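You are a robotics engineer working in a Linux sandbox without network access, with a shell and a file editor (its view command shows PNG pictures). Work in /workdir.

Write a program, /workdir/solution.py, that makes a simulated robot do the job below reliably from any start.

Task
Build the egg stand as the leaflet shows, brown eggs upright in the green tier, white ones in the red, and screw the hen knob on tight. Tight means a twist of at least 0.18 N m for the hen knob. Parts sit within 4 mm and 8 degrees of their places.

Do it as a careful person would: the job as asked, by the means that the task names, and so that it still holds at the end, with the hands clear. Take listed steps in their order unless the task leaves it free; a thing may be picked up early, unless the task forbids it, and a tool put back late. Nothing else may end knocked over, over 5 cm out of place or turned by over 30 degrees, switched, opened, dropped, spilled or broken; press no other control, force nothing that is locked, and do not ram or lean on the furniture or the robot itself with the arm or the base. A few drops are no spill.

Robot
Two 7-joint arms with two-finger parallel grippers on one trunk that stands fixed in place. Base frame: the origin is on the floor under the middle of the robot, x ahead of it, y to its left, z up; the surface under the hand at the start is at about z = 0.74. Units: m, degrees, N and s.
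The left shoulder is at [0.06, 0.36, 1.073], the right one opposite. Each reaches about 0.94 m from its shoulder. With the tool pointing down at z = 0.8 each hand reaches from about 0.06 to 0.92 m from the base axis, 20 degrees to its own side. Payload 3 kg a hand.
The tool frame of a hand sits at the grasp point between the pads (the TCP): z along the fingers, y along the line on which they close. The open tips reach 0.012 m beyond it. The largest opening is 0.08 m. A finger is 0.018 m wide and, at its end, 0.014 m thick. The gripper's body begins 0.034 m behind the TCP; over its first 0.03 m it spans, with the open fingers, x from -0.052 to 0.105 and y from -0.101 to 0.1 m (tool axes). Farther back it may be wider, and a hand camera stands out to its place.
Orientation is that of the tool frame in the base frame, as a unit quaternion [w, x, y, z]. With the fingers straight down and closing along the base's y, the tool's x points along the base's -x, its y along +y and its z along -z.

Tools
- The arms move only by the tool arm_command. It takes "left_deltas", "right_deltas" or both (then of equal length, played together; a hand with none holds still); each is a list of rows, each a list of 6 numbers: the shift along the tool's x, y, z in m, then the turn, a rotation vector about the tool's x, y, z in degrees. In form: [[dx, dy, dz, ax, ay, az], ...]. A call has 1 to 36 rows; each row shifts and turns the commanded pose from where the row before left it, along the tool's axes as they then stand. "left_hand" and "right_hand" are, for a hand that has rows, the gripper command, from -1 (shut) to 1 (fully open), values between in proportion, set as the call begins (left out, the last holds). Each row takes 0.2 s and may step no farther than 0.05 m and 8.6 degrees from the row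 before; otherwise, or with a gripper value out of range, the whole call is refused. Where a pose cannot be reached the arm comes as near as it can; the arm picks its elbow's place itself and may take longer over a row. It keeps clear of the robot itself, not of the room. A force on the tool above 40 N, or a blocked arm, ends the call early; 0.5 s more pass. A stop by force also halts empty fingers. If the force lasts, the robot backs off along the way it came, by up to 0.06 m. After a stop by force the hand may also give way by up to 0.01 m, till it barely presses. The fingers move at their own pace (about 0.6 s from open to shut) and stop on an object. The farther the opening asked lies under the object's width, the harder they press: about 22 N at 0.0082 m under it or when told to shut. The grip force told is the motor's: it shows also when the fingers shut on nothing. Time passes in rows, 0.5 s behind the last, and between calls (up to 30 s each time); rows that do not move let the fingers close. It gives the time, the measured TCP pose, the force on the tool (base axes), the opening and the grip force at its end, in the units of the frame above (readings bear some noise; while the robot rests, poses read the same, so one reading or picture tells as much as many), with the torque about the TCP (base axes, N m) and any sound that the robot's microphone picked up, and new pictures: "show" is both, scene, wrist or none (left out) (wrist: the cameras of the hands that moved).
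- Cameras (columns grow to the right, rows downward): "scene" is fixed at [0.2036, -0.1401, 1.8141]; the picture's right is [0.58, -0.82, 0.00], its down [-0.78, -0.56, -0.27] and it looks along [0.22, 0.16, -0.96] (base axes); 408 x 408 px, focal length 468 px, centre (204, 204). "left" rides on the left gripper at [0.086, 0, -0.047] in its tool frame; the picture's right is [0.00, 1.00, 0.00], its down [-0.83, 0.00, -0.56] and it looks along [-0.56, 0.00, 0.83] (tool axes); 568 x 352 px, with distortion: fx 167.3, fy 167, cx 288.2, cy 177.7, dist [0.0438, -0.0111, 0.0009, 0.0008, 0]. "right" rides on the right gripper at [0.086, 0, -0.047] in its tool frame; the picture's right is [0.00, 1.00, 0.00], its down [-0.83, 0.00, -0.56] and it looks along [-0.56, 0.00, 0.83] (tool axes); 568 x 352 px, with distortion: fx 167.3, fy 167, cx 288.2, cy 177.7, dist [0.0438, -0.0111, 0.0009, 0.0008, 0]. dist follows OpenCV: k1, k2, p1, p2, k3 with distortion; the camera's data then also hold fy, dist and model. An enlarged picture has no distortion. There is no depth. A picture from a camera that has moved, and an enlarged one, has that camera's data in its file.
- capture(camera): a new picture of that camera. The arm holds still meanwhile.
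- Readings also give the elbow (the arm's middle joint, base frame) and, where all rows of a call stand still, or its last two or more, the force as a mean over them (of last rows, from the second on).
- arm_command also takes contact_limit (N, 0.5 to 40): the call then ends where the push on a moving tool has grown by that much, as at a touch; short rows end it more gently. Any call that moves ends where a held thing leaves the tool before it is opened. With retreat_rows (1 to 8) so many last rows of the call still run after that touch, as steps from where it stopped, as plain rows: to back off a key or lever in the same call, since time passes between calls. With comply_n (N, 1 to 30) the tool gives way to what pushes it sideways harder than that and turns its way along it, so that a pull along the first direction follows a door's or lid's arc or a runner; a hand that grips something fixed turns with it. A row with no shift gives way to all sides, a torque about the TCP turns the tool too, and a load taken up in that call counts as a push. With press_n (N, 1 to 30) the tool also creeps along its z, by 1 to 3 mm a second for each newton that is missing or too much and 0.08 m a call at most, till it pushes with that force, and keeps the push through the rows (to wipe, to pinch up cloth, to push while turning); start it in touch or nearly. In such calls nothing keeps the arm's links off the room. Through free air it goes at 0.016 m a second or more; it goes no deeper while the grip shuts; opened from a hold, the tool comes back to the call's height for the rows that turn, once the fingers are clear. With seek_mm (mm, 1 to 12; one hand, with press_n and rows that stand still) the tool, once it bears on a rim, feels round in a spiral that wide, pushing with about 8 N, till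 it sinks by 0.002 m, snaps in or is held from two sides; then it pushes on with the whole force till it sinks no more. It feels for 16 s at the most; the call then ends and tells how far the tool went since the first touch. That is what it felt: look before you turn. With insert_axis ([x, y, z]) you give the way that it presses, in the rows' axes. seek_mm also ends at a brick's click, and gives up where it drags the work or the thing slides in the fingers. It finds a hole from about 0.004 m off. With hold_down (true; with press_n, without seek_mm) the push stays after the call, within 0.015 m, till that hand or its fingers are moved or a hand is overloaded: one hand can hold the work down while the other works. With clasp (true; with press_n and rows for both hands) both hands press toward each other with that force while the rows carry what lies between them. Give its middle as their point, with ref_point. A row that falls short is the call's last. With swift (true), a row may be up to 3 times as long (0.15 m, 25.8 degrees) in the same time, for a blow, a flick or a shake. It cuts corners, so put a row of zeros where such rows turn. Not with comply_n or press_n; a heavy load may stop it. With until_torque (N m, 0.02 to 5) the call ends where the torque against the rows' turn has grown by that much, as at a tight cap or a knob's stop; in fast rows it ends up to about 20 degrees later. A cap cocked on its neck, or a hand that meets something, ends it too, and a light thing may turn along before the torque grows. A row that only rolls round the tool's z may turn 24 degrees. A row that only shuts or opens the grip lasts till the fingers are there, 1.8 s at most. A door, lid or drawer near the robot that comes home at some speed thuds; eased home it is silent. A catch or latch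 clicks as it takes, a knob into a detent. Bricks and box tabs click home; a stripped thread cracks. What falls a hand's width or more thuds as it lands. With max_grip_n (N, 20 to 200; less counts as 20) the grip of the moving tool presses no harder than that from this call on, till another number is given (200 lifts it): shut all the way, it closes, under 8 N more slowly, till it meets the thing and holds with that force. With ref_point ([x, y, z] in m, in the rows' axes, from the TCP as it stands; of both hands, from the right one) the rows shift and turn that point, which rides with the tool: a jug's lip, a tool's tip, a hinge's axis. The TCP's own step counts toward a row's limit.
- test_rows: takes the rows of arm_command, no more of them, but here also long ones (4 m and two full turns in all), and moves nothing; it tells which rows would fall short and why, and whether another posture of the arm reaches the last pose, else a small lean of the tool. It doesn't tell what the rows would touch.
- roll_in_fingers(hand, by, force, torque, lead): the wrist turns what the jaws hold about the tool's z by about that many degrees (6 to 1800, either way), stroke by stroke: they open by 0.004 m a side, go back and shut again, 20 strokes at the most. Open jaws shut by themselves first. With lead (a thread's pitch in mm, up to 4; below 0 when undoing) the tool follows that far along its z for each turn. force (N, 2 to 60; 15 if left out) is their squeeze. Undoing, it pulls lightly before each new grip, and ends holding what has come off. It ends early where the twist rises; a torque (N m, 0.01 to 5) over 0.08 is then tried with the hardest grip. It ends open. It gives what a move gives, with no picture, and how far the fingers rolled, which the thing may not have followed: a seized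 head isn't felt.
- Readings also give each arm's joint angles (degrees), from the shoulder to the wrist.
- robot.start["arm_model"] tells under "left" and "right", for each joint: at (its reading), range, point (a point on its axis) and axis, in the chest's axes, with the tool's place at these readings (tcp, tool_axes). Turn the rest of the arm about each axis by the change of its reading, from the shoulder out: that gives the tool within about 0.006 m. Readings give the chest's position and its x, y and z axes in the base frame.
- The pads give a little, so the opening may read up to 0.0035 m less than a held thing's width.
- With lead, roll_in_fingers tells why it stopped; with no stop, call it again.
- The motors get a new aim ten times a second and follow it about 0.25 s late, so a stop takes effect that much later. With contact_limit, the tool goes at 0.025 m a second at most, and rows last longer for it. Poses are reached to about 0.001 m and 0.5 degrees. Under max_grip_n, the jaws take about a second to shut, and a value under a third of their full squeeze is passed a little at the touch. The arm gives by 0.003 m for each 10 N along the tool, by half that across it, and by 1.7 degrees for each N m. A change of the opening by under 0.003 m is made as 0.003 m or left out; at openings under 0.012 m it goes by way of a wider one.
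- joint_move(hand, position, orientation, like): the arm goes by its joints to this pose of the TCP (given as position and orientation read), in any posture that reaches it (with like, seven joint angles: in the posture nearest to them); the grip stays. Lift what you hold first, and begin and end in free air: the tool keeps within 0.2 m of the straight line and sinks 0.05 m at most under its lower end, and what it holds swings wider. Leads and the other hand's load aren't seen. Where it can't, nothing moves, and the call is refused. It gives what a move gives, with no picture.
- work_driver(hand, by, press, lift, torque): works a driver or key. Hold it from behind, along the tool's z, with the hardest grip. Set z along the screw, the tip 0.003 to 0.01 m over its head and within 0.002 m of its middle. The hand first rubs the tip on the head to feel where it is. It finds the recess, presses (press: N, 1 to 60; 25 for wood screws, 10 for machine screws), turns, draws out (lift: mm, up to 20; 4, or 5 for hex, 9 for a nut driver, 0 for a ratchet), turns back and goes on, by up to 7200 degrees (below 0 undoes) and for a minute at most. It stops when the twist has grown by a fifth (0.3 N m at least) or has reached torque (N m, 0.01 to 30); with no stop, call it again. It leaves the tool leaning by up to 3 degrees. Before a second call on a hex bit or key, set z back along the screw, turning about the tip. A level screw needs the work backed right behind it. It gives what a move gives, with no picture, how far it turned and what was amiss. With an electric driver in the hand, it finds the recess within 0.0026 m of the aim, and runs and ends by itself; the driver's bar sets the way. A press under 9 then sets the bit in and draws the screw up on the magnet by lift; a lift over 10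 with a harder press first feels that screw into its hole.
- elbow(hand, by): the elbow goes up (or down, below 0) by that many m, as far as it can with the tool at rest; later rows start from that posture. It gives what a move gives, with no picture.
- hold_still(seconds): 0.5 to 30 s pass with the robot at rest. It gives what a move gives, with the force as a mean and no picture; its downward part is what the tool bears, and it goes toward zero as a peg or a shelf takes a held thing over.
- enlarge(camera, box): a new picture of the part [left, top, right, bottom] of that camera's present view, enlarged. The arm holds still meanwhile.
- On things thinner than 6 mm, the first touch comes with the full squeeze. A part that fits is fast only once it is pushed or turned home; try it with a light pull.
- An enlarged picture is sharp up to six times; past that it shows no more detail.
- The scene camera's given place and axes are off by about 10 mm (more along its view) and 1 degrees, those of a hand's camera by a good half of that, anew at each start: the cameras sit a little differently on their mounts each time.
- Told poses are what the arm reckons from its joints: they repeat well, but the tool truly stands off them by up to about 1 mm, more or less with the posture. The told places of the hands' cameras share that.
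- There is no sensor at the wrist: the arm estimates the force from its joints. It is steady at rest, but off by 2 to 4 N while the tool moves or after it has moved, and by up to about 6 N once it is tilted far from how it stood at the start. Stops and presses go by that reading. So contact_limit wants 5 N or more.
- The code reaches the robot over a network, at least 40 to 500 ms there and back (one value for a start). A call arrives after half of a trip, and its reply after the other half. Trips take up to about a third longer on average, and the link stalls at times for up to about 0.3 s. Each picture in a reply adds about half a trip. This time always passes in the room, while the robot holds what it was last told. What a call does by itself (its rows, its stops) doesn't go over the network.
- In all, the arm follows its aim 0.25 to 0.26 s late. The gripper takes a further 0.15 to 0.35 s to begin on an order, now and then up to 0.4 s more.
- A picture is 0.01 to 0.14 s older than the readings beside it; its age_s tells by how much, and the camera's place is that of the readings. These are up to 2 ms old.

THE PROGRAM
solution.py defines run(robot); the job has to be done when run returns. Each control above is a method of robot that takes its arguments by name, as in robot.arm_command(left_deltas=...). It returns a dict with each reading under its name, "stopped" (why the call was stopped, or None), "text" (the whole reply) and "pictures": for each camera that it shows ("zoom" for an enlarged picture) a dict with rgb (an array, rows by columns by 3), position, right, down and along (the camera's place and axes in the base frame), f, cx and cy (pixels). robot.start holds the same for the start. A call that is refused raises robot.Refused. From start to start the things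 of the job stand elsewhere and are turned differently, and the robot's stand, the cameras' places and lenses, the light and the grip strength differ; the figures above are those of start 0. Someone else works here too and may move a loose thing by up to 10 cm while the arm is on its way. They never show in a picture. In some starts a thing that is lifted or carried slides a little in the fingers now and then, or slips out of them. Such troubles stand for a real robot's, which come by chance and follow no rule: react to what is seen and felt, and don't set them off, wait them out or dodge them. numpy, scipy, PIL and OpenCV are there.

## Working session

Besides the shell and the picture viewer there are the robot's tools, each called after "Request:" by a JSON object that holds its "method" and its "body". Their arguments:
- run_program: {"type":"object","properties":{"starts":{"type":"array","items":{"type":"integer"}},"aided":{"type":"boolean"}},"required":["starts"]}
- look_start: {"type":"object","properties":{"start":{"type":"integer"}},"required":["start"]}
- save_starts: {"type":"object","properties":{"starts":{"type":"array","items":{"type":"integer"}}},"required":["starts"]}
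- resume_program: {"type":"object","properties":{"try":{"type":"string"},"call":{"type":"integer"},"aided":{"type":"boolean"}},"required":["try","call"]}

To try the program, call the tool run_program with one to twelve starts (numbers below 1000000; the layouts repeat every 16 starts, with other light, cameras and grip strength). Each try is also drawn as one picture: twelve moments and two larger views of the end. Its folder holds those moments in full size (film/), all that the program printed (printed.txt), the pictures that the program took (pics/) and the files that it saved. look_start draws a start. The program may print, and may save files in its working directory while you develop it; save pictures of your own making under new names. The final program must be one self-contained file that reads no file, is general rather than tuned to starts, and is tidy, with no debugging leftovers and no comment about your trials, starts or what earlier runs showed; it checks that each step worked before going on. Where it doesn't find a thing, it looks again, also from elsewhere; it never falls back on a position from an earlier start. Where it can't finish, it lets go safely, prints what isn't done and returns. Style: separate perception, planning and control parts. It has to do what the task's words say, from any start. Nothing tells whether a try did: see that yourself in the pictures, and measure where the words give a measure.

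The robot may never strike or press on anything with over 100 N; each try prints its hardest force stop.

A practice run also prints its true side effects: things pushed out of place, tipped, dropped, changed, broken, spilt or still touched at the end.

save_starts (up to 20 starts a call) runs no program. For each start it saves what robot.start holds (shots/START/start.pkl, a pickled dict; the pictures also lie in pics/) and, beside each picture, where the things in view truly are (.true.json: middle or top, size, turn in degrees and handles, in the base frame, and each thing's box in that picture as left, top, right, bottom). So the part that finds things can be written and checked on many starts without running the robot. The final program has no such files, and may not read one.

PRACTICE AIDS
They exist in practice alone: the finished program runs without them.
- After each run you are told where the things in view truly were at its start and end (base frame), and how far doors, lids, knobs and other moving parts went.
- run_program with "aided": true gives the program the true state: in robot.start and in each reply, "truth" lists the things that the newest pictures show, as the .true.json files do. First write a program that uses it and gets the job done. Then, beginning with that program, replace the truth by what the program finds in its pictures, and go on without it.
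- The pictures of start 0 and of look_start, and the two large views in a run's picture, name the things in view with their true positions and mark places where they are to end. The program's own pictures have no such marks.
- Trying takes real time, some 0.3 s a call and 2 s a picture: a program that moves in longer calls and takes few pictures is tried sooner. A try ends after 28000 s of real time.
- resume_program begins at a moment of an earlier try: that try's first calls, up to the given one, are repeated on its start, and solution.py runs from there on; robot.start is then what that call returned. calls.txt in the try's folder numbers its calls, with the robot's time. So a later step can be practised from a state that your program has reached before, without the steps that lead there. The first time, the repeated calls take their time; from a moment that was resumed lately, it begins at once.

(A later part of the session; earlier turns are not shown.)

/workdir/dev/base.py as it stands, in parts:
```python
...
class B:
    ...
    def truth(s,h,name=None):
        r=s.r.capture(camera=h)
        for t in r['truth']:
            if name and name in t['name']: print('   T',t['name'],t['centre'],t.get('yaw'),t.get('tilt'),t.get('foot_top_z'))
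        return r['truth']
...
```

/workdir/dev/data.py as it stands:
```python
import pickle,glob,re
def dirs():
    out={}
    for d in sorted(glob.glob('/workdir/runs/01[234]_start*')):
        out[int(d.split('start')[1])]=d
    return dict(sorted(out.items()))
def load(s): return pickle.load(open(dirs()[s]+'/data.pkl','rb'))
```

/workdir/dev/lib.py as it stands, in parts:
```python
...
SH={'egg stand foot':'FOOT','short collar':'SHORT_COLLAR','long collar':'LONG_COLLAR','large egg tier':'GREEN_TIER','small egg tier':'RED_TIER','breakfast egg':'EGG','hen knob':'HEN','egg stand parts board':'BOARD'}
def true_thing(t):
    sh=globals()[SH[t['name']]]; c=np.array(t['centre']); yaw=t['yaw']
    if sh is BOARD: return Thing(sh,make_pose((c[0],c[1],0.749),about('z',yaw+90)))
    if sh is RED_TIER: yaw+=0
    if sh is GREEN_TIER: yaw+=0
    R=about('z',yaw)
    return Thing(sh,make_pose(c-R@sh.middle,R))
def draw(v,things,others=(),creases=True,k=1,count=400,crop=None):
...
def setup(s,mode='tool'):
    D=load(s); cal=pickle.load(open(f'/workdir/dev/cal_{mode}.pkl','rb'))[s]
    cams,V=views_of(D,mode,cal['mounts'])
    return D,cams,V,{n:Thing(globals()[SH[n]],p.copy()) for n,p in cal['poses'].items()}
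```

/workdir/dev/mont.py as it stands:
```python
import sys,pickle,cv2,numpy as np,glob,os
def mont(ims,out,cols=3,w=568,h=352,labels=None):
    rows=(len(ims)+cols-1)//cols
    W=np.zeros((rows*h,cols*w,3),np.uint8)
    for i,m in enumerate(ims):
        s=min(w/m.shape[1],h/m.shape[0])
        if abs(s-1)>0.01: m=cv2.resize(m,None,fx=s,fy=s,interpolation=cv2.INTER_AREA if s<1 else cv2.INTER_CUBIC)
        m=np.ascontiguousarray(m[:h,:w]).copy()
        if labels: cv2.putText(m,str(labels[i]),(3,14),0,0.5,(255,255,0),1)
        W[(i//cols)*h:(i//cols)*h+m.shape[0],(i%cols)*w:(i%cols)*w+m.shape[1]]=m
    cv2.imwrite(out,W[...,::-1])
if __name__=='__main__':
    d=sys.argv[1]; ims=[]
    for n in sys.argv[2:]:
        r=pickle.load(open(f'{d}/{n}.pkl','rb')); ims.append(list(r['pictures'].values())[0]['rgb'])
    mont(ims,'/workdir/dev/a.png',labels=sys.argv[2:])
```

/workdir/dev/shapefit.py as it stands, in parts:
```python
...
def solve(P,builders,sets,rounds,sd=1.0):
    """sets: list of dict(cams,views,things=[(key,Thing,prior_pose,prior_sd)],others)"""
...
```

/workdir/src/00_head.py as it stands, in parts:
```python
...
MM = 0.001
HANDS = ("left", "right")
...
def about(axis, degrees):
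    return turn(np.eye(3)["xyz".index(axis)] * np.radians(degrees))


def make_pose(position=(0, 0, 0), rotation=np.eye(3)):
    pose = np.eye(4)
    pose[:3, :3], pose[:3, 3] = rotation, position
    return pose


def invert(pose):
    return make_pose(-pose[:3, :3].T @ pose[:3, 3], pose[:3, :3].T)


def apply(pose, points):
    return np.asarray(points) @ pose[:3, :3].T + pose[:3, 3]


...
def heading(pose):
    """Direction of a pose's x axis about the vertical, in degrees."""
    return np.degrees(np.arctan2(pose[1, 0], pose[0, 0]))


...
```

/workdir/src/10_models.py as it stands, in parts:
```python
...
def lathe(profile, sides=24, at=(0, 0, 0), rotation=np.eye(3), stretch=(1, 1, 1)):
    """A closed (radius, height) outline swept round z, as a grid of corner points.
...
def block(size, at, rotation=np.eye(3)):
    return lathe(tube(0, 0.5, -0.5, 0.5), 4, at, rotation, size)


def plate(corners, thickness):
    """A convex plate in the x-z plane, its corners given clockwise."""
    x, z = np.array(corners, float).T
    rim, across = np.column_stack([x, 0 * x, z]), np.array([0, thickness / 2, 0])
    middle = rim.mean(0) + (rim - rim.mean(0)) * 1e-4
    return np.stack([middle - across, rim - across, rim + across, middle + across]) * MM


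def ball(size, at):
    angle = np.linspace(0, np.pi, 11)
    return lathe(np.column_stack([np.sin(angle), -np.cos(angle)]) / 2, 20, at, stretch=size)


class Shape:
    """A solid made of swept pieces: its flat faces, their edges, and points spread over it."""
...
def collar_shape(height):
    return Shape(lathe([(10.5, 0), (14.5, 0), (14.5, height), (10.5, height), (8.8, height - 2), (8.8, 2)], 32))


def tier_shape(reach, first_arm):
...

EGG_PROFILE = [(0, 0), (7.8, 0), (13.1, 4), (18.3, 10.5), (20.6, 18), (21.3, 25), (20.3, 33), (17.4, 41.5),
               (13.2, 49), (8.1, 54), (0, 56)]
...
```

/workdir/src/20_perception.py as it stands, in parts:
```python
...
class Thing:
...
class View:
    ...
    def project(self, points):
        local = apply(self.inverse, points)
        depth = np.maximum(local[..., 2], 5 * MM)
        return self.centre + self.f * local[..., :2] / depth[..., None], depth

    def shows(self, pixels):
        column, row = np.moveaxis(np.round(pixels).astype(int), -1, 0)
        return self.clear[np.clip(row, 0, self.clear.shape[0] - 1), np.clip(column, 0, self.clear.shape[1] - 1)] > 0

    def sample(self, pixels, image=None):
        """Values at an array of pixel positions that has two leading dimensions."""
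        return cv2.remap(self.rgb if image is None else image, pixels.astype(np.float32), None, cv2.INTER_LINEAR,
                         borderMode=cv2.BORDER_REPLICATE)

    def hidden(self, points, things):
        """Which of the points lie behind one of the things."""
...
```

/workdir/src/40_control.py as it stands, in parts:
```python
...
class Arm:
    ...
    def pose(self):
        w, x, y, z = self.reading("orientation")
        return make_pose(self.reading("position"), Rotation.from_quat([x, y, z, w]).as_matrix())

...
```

View /workdir/dev/a.png

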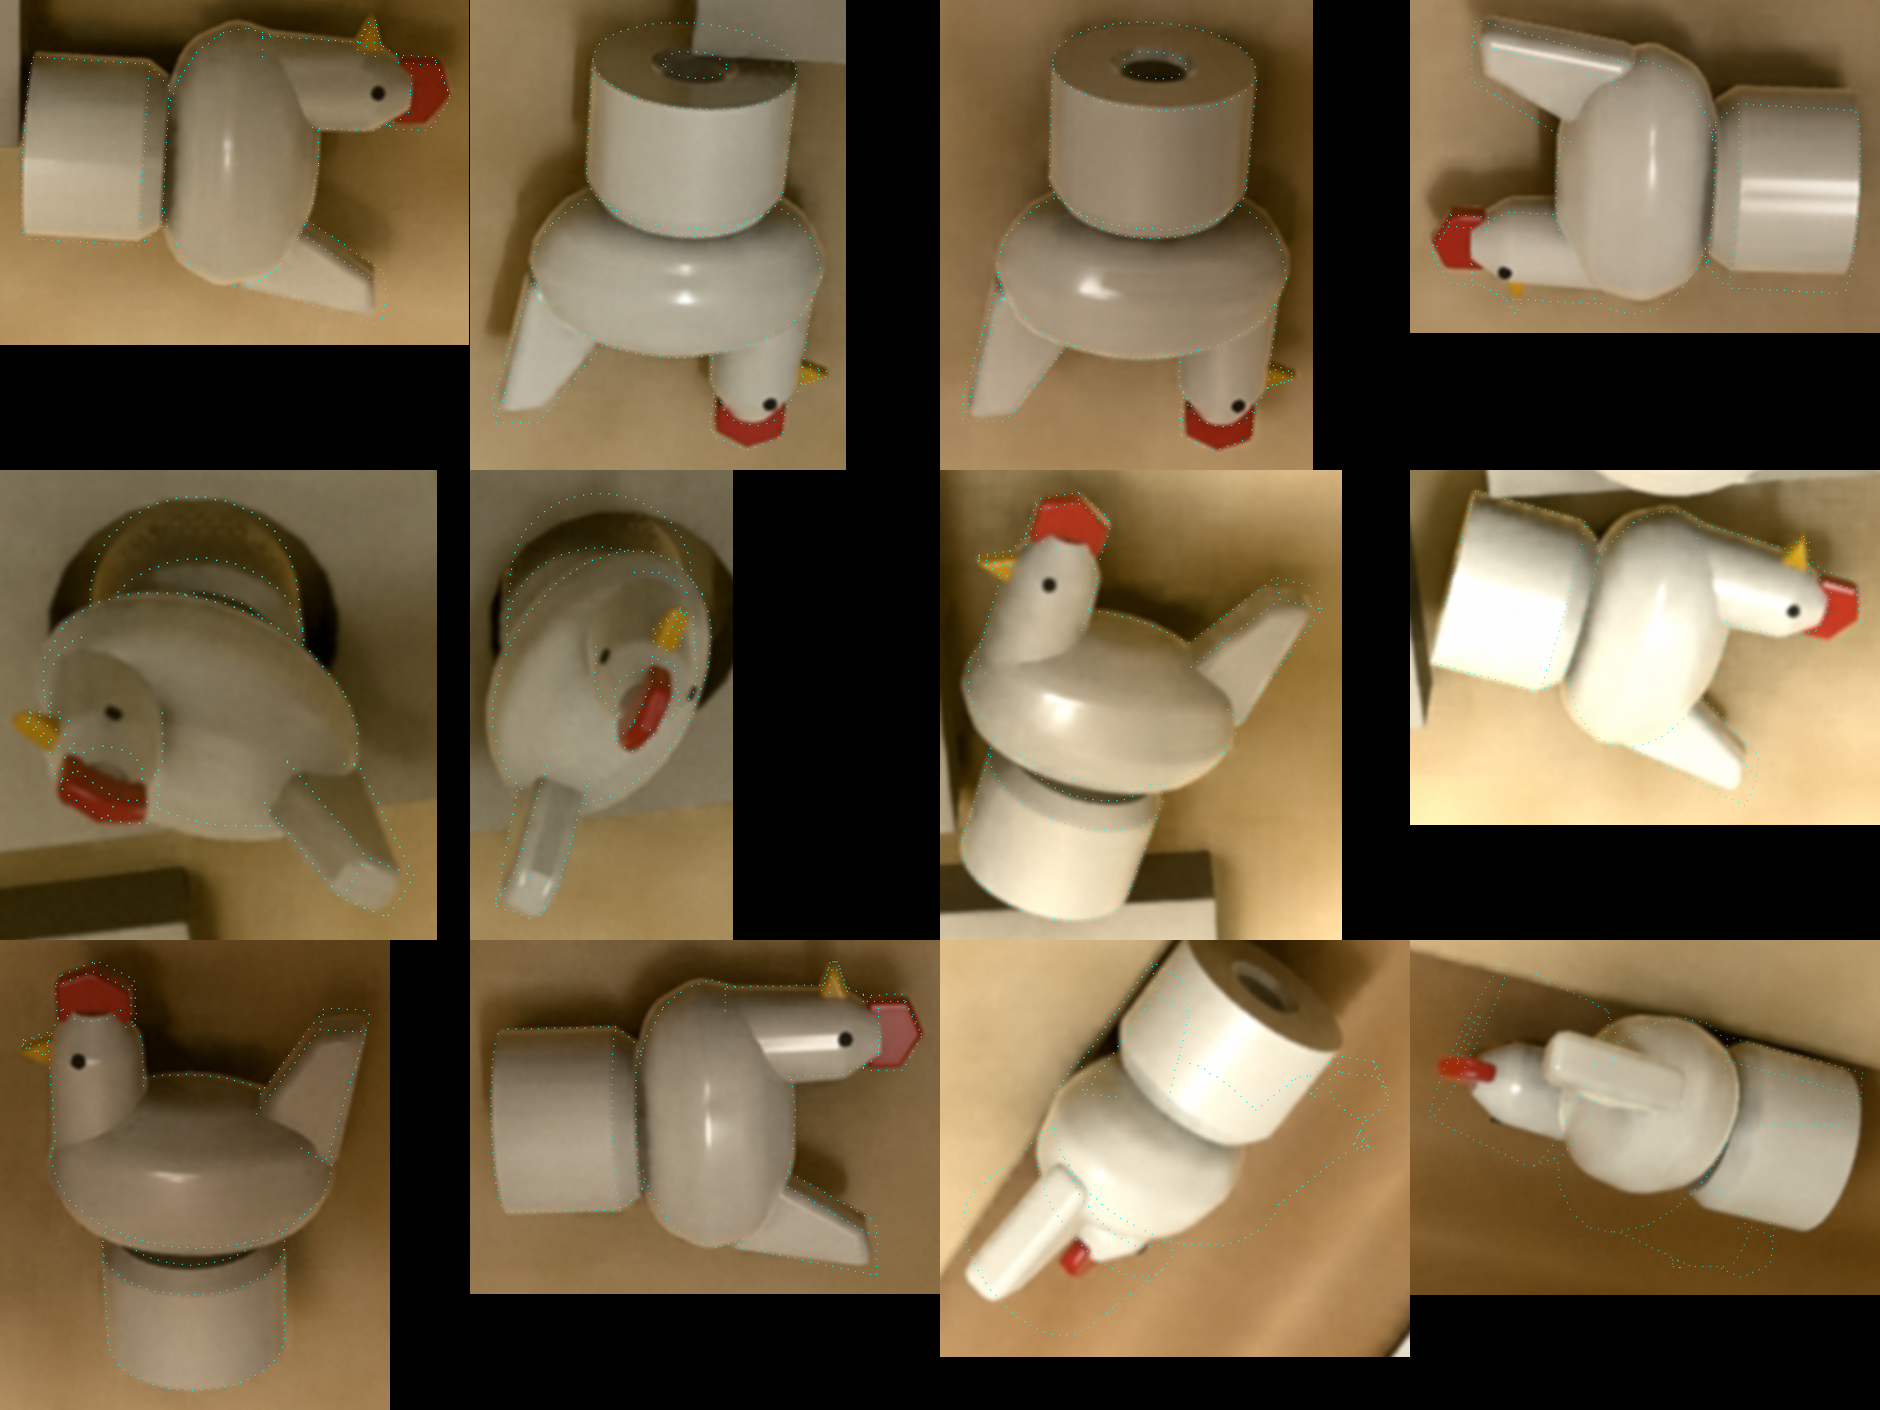

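```bash
cd /workdir/dev; cat > t4.py <<'E'
from shapefit import *
EZ=[4,10.5,18,25,33,41.5,49,54]
P=dict(fR=62,fh=4,pw=5.9,ph=133,pt=3.1,pz=140,sr=3.9,sh=155.7,
  bx=320,by=780,tx=58,ty=135,th=14,e0=7.8,eh=56,**{f'e{z}':r for z,r in zip(EZ,[13.1,18.3,20.6,21.3,20.3,17.4,13.2,8.1])},
  br=13,bh=16.5,bc=10,bz=19.5,lx=39.4,ly=26,lz=24,lc=30,lo=0,nr=6.3,nx=12.5,nh=48,nt=4,c0=7,c1=17,c2=56.5,c3=59,t0=-19,t1=-23,t2=51.5,t3=-18,t4=-9,tt=6,kz=47,kx=17.5)
B=dict(foot=lambda P:Shape(lathe([(0,0),(P['fR'],0),(P['fR'],P['fh']),(14,18),(0,18)],64),lathe([(0,17),(P['pw'],17),(P['pw'],P['ph']),(P['pt'],P['pz']),(0,P['pz'])],4),lathe([(0,138),(P['sr'],138),(P['sr'],P['sh']-1),(3.2,P['sh']),(0,P['sh'])],16)),
 green=lambda P:GREEN_TIER,red=lambda P:RED_TIER,short=lambda P:SHORT_COLLAR,long=lambda P:LONG_COLLAR,
 board=lambda P:Shape(block((P['bx'],P['by'],9),(0,0,-4.5)),*[block((P['tx'],P['ty'],P['th']),(x,y,P['th']/2)) for x,y in TRAYS]),
 egg=lambda P:Shape(lathe([(0,0),(P['e0'],0)]+[(P[f'e{z}'],z) for z in EZ]+[(0,P['eh'])],32)),
 hen=lambda P:Shape(lathe([(4, 0), (P['br'], 0), (P['br'], P['bh']), (P['bc'], P['bz']), (4, P['bz'])]),
            ball((P['lx'], P['ly'], P['lz']), (P['lo'], 0, P['lc'])),
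            lathe([(0, 32), (P['nr'], 32), (P['nr'], P['nh']), (P['nt'], 53), (0, 53.5)], 16, (P['nx'], 0, 0)),
            plate([(P['c0'], 51), (P['c0'], P['c2']), (12, P['c3']), (P['c1'], P['c2']), (P['c1'], 51)], 3),
            lathe([(0, 0), (2.2, 0), (0.8, 4.5), (0, 4.5)], 6, (P['kx'], 0, P['kz']), about("y", 90)),
            plate([(P['t0'], 33), (P['t1'], P['t2']), (P['t3'], P['t2']), (P['t4'], 39)], P['tt'])))
K={'egg stand foot':'foot','short collar':'short','long collar':'long','large egg tier':'green','small egg tier':'red','breakfast egg':'egg','egg stand parts board':'board'}
hens=pickle.load(open('hens.pkl','rb'))
sets=[]
for s in dirs():
    D,cams,V,T=setup(s); th=[]
    for t in D['truth']:
        if t['name'] in K and t.get('tilt',0)<2:
            x=true_thing(t); th.append((K[t['name']],x,x.pose.copy(),np.array([5e-4,5e-4,1.5e-4,1e-3,1e-3,0.008])))
    if s!=29: th.append(('hen',Thing(HEN,hens[s].copy()),hens[s],np.array([2e-3,2e-3,2e-3,.1,.1,.1])))
    sets.append(dict(cams=cams,views=V,things=th,s=s))
solve(P,B,sets,(3,2,2,1.5,1.5,1,1))
out={}
for S in sets: out[S['s']]=dict(mounts={h:S['cams'][h].mount for h in HANDS},poses={n:t.pose for n in K for k,t,_,_ in S['things'] if k==K[n] and k in('foot','green','red','board')})
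pickle.dump(out,open('cal_tool.pkl','wb'))
E
OMP_NUM_THREADS=1 timeout 570 python3 t4.py
```

```text
res mm 0.585 step 0.93
res mm 0.373 step 0.50
res mm 0.322 step 0.30
res mm 0.298 step 0.21
res mm 0.286 step 0.15
res mm 0.278 step 0.10
res mm 0.272 step 0.06
{'fR': 62.02, 'fh': 3.87, 'pw': 5.88, 'ph': 132.94, 'pt': 3.04, 'pz': 139.86, 'sr': 3.86, 'sh': 155.57, 'bx': 318.21, 'by': 777.88, 'tx': 55.94, 'ty': 136.78, 'th': 13.88, 'e0': 7.96, 'eh': 56.0, 'e4': 12.93, 'e10.5': 18.26, 'e18': 20.5, 'e25': 21.33, 'e33': 20.28, 'e41.5': 17.39, 'e49': 13.32, 'e54': 8.19, 'br': 13.04, 'bh': 16.04, 'bc': 10.9, 'bz': 19.05, 'lx': 40.14, 'ly': 26.95, 'lz': 24.72, 'lc': 29.16, 'lo': 0.01, 'nr': 6.46, 'nx': 12.08, 'nh': 47.1, 'nt': 2.94, 'c0': 7.56, 'c1': 16.6, 'c2': 56.22, 'c3': 58.54, 't0': -20.0, 't1': -23.15, 't2': 50.91, 't3': -17.78, 't4': -9.6, 'tt': 5.67, 'kz': 46.49, 'kx': 17.76}
```

```bash
cd /workdir; python3 - <<'E'
s=open('src/10_models.py').read()
a=s.index('EGG_PROFILE =')
s=s[:a]+'''EGG = Shape(lathe([(0, 0), (8, 0), (12.9, 4), (18.3, 10.5), (20.5, 18), (21.3, 25), (20.3, 33), (17.4, 41.5),
                   (13.3, 49), (8.2, 54), (0, 56)], 32))
SHORT_COLLAR, LONG_COLLAR = collar_shape(18), collar_shape(40)
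GREEN_TIER, RED_TIER = tier_shape(64, 0), tier_shape(54, 45)
FOOT = Shape(lathe([(0, 0), (62, 0), (62, 4), (14, 18), (0, 18)], 64),
             lathe([(0, 17), (5.9, 17), (5.9, 133), (3, 140), (0, 140)], 4),
             lathe([(0, 139), (3.9, 139), (3.9, 154.6), (3.2, 155.6), (0, 155.6)], 16))
HEN = Shape(lathe([(4, 0), (13, 0), (13, 16), (10.9, 19), (4, 19)]),
            ball((40, 27, 24.7), (0, 0, 29.2)),
            lathe([(0, 32), (6.5, 32), (6.5, 47), (3, 53), (0, 53.5)], 16, (12, 0, 0)),
            plate([(7.5, 51), (7.5, 56.2), (12, 58.6), (16.5, 56.2), (16.5, 51)], 3),
            lathe([(0, 0), (2.2, 0), (0.8, 4.5), (0, 4.5)], 6, (17.8, 0, 46.5), about("y", 90)),
            plate([(-20, 33), (-23.2, 51), (-17.8, 51), (-9.6, 39)], 5.7))
TRAYS = [(-105, -237.5), (-35, -275), (35, -237.5), (105, -275)]
BOARD = Shape(block((318.5, 778, 9), (0, 0, -4.5)), *[block((56, 137, 14), (x, y, 7)) for x, y in TRAYS],
              spacing=6 * MM)
LEAFLET = Shape(plate([(-96.5, 0), (0, 265), (96.5, 0)], 420), spacing=6 * MM)
'''
open('src/10_models.py','w').write(s)
E
cd dev; cat > t7.py <<'E'
from lib import *
ims=[]
for s in dirs():
    D,cams,V,T=setup(s)
    t=[t for t in D['truth'] if 'leaflet' in t['name']]
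    if not t: print(s,'none'); continue
    t=t[0]; L=Thing(LEAFLET,make_pose((*t['centre'][:2],0.74),about('z',t['yaw']+90))); B=T['egg stand parts board']
    p0=L.pose.copy(); W=[v for v in V if v.tag=='survey']
    fit([L],W,reaches=(10,6,4,3),freedom=[LEVEL],count=300)
    print(s,t['size'],apply(invert(B.pose),p0[:3,3])*1000,round(heading(p0)-heading(B.pose),1),(L.pose[:3,3]-p0[:3,3])*1000,round(heading(L.pose)-heading(p0),1))
    if s in (0,20): ims+=[draw(W[i],[L],k=1.1,count=1500) for i in (3,4,7)]
mont(ims,'a.png',cols=3,w=625,h=386)
E
python3 t7.py
```

```text
0 [0.42, 0.193, 0.265] [331.03  36.25  -9.04] -2.1 [1.36 0.75 3.17] -0.1
17 none
18 [0.42, 0.193, 0.265] [310.93   6.93  -8.91] -2.0 [ 1.49 -0.85  2.15] -0.1
19 none
20 [0.42, 0.193, 0.265] [326.25  23.22  -8.97] 1.0 [ 1.02 -0.78  1.97] -0.5
21 none
22 none
23 none
24 none
25 [0.42, 0.193, 0.265] [328.3   10.95  -8.95] -2.0 [ 1.24 -0.26  2.33] 0.4
26 none
27 none
28 none
29 none
30 [0.42, 0.193, 0.265] [328.88  60.09  -8.98] 6.0 [1.79 0.57 3.26] 0.4
31 [0.42, 0.193, 0.265] [323.75 -29.05  -8.94] 1.1 [ 0.95 -0.4   3.35] 0.0
```

View /workdir/dev/a.png

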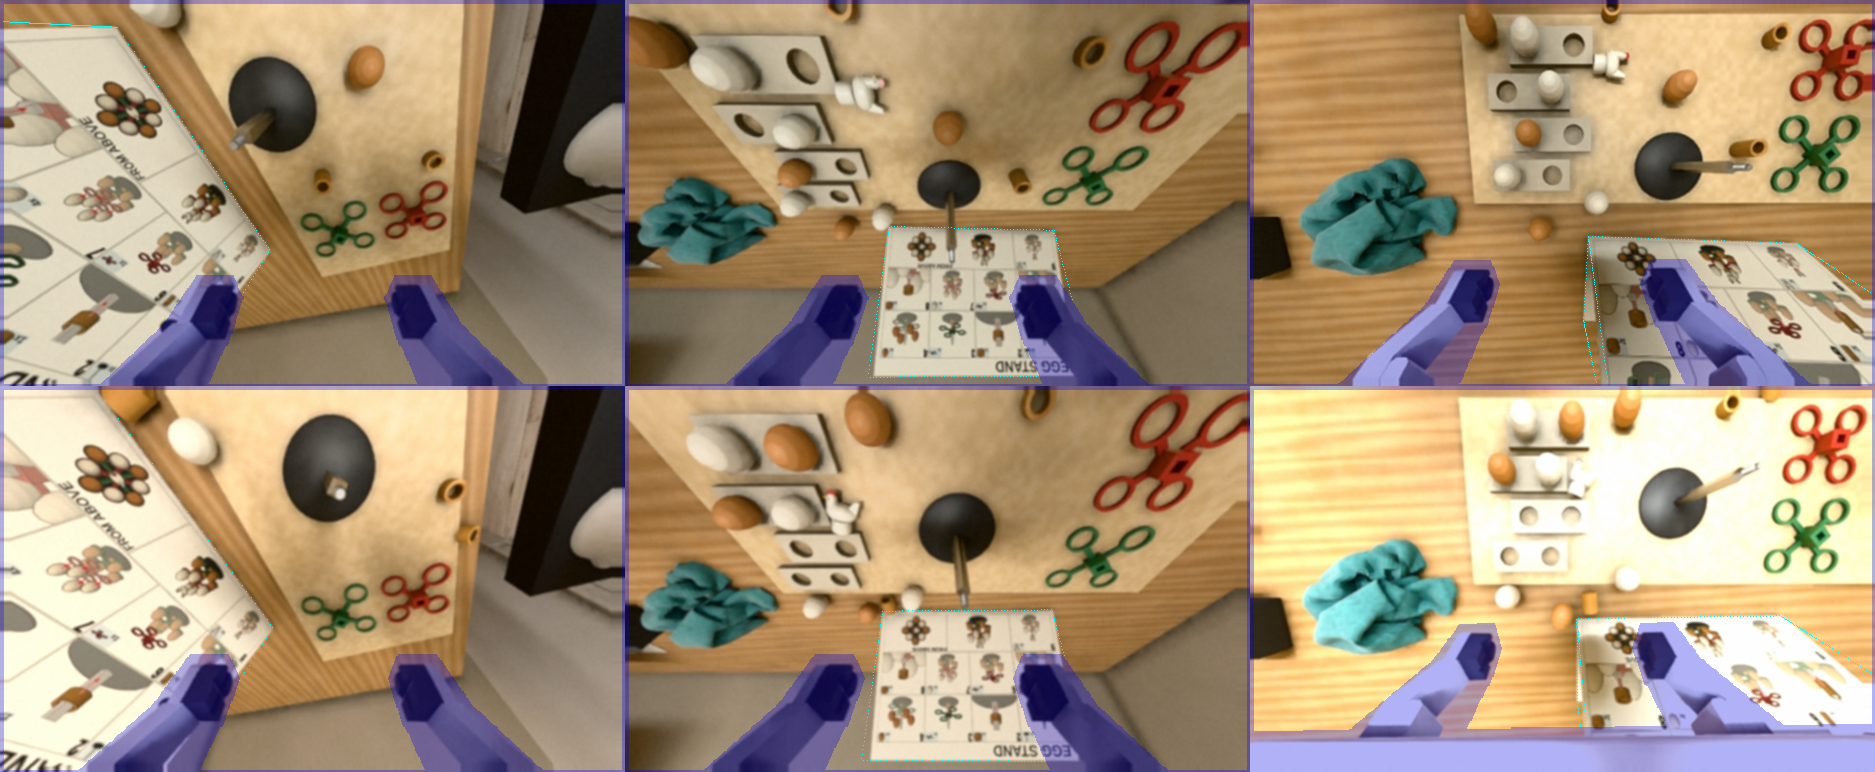

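```bash
cd /workdir/dev; cat >> lib.py <<'E'
def all_true(s,D,T):
    hens=pickle.load(open('/workdir/dev/hens.pkl','rb')); th=[]
    for t in D['truth']:
        if t['name'] in T: x=T[t['name']]
        elif t['name']=='hen knob': x=Thing(HEN,hens[s].copy())
        elif t['name'] in SH: x=true_thing(t)
        else: continue
        x.truth=t; th.append(x)
    return th
E
cat > t8.py <<'E'
from lib import *
S={k:[] for k in ('board','table','egg','collar','hen','tray','green','red','foot','leaf')}
rng=np.random.default_rng(0)
for s in dirs():
    D,cams,V,T=setup(s); th=all_true(s,D,T); B=T['egg stand parts board']
    for v in V[:10]:
        def col(P,skip=None):
            P=P[v.shows(v.project(P)[0])]
            if len(P): P=P[~v.hidden(P,[t for t in th if t is not skip and (t is not B or skip is None)])]
            if not len(P): return np.zeros((0,3))
            c=v.sample(v.project(P)[0][None])[0]+4
            return np.column_stack([np.log(c[:,0]/c[:,1]),np.log(c[:,1]/c[:,2]),np.log(c[:,1])])
        b=col(apply(B.pose,rng.uniform([-.15,-.38,0.002],[.15,.38,0.002],(150,3))))
        if len(b)<10: continue
        ref=np.median(b,0); S['board'].append(b[:40]-ref)
        S['table'].append(col(apply(B.pose,np.r_[rng.uniform([.17,-.35,-.008],[.21,.38,-.008],(25,3)),rng.uniform([-.15,-.5,-.008],[.0,-.4,-.008],(15,3))]))-ref)
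        S['tray'].append(col(apply(B.pose,np.array([(x+rng.uniform(-20,20),y+rng.uniform(-12,12),14.5) for x,y in TRAYS*3])*MM))-ref)
        for t in th:
            if t.truth.get('tilt',0)>2 and t.shape is not HEN: continue
            if t.shape is EGG: S['egg'].append(col(t.middle+rng.uniform(-.011,.011,(5,3)),t)-ref)
            if t.shape is HEN: S['hen'].append(col(t.middle+rng.uniform(-.007,.007,(10,3)),t)-ref)
            if t.shape in(SHORT_COLLAR,LONG_COLLAR):
                a=rng.uniform(0,6.3,10); S['collar'].append(col(t.middle+np.c_[np.cos(a),np.sin(a),0*a]*.011,t)-ref)
            if t.shape is FOOT: S['foot'].append(col(apply(t.pose,rng.uniform([-.035,-.035,.01],[.035,.035,.01],(10,3))),t)-ref)
            for k,sh in(('green',GREEN_TIER),('red',RED_TIER)):
                if t.shape is sh: S[k].append(col(t.middle+rng.uniform(-.01,.01,(10,3)),t)-ref)
cols=dict(board=(200,200,0),table=(255,0,255),egg=(255,120,0),collar=(0,160,255),hen=(255,255,255),tray=(130,130,130),green=(0,255,0),red=(255,0,0),foot=(60,60,255))
im=np.zeros((900,1800,3),'u1')
for k,c in cols.items():
    X=np.concatenate(S[k]); print(k,np.percentile(X,[5,25,50,75,95],axis=0).T.round(2).tolist())
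    for a,b,l in X:
        cv2.circle(im,(int(350+a*700),int(550-b*450)),0,c); cv2.circle(im,(int(1500+l*280),int(550-b*450)),0,c)
for g in np.arange(-1,1.01,.2):
    cv2.putText(im,'%.1f'%g,(0,int(550-g*450)),0,.4,(255,255,255)); cv2.putText(im,'%.1f'%g,(int(350+g*700),890),0,.4,(255,255,255))
cv2.imwrite('a.png',im[...,::-1])
E
OMP_NUM_THREADS=1 python3 t8.py
```

```text
board [[-0.04, -0.01, 0.0, 0.01, 0.05], [-0.06, -0.02, 0.0, 0.02, 0.11], [-0.46, -0.12, -0.0, 0.05, 0.15]]
table [[0.07, 0.1, 0.12, 0.13, 0.19], [0.04, 0.11, 0.15, 0.21, 0.36], [-0.62, -0.39, -0.29, -0.2, -0.08]]
egg [[-0.12, -0.09, 0.01, 0.25, 0.31], [-0.22, -0.17, -0.03, 0.41, 0.77], [-0.8, -0.5, -0.22, 0.08, 0.26]]
collar [[0.11, 0.19, 0.24, 0.3, 0.4], [0.16, 0.44, 0.75, 1.12, 1.59], [-1.57, -0.97, -0.74, -0.54, -0.24]]
hen [[-0.15, -0.13, -0.12, -0.1, -0.03], [-0.25, -0.22, -0.2, -0.18, -0.12], [-0.16, 0.08, 0.18, 0.27, 0.38]]
tray [[-0.1, -0.09, -0.09, -0.08, -0.0], [-0.2, -0.18, -0.16, -0.14, -0.1], [-0.27, -0.06, 0.04, 0.11, 0.21]]
green [[-1.38, -1.03, -0.84, -0.68, -0.39], [0.18, 0.32, 0.53, 0.84, 1.19], [-1.49, -1.1, -0.92, -0.7, -0.5]]
red [[0.34, 0.88, 0.97, 1.05, 1.49], [-0.19, 0.13, 0.37, 0.84, 1.21], [-2.64, -1.72, -1.51, -1.27, -0.69]]
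foot [[-0.16, -0.14, -0.11, -0.06, 0.05], [-0.28, -0.24, -0.2, -0.08, 0.16], [-1.72, -1.38, -1.17, -0.95, -0.66]]
```

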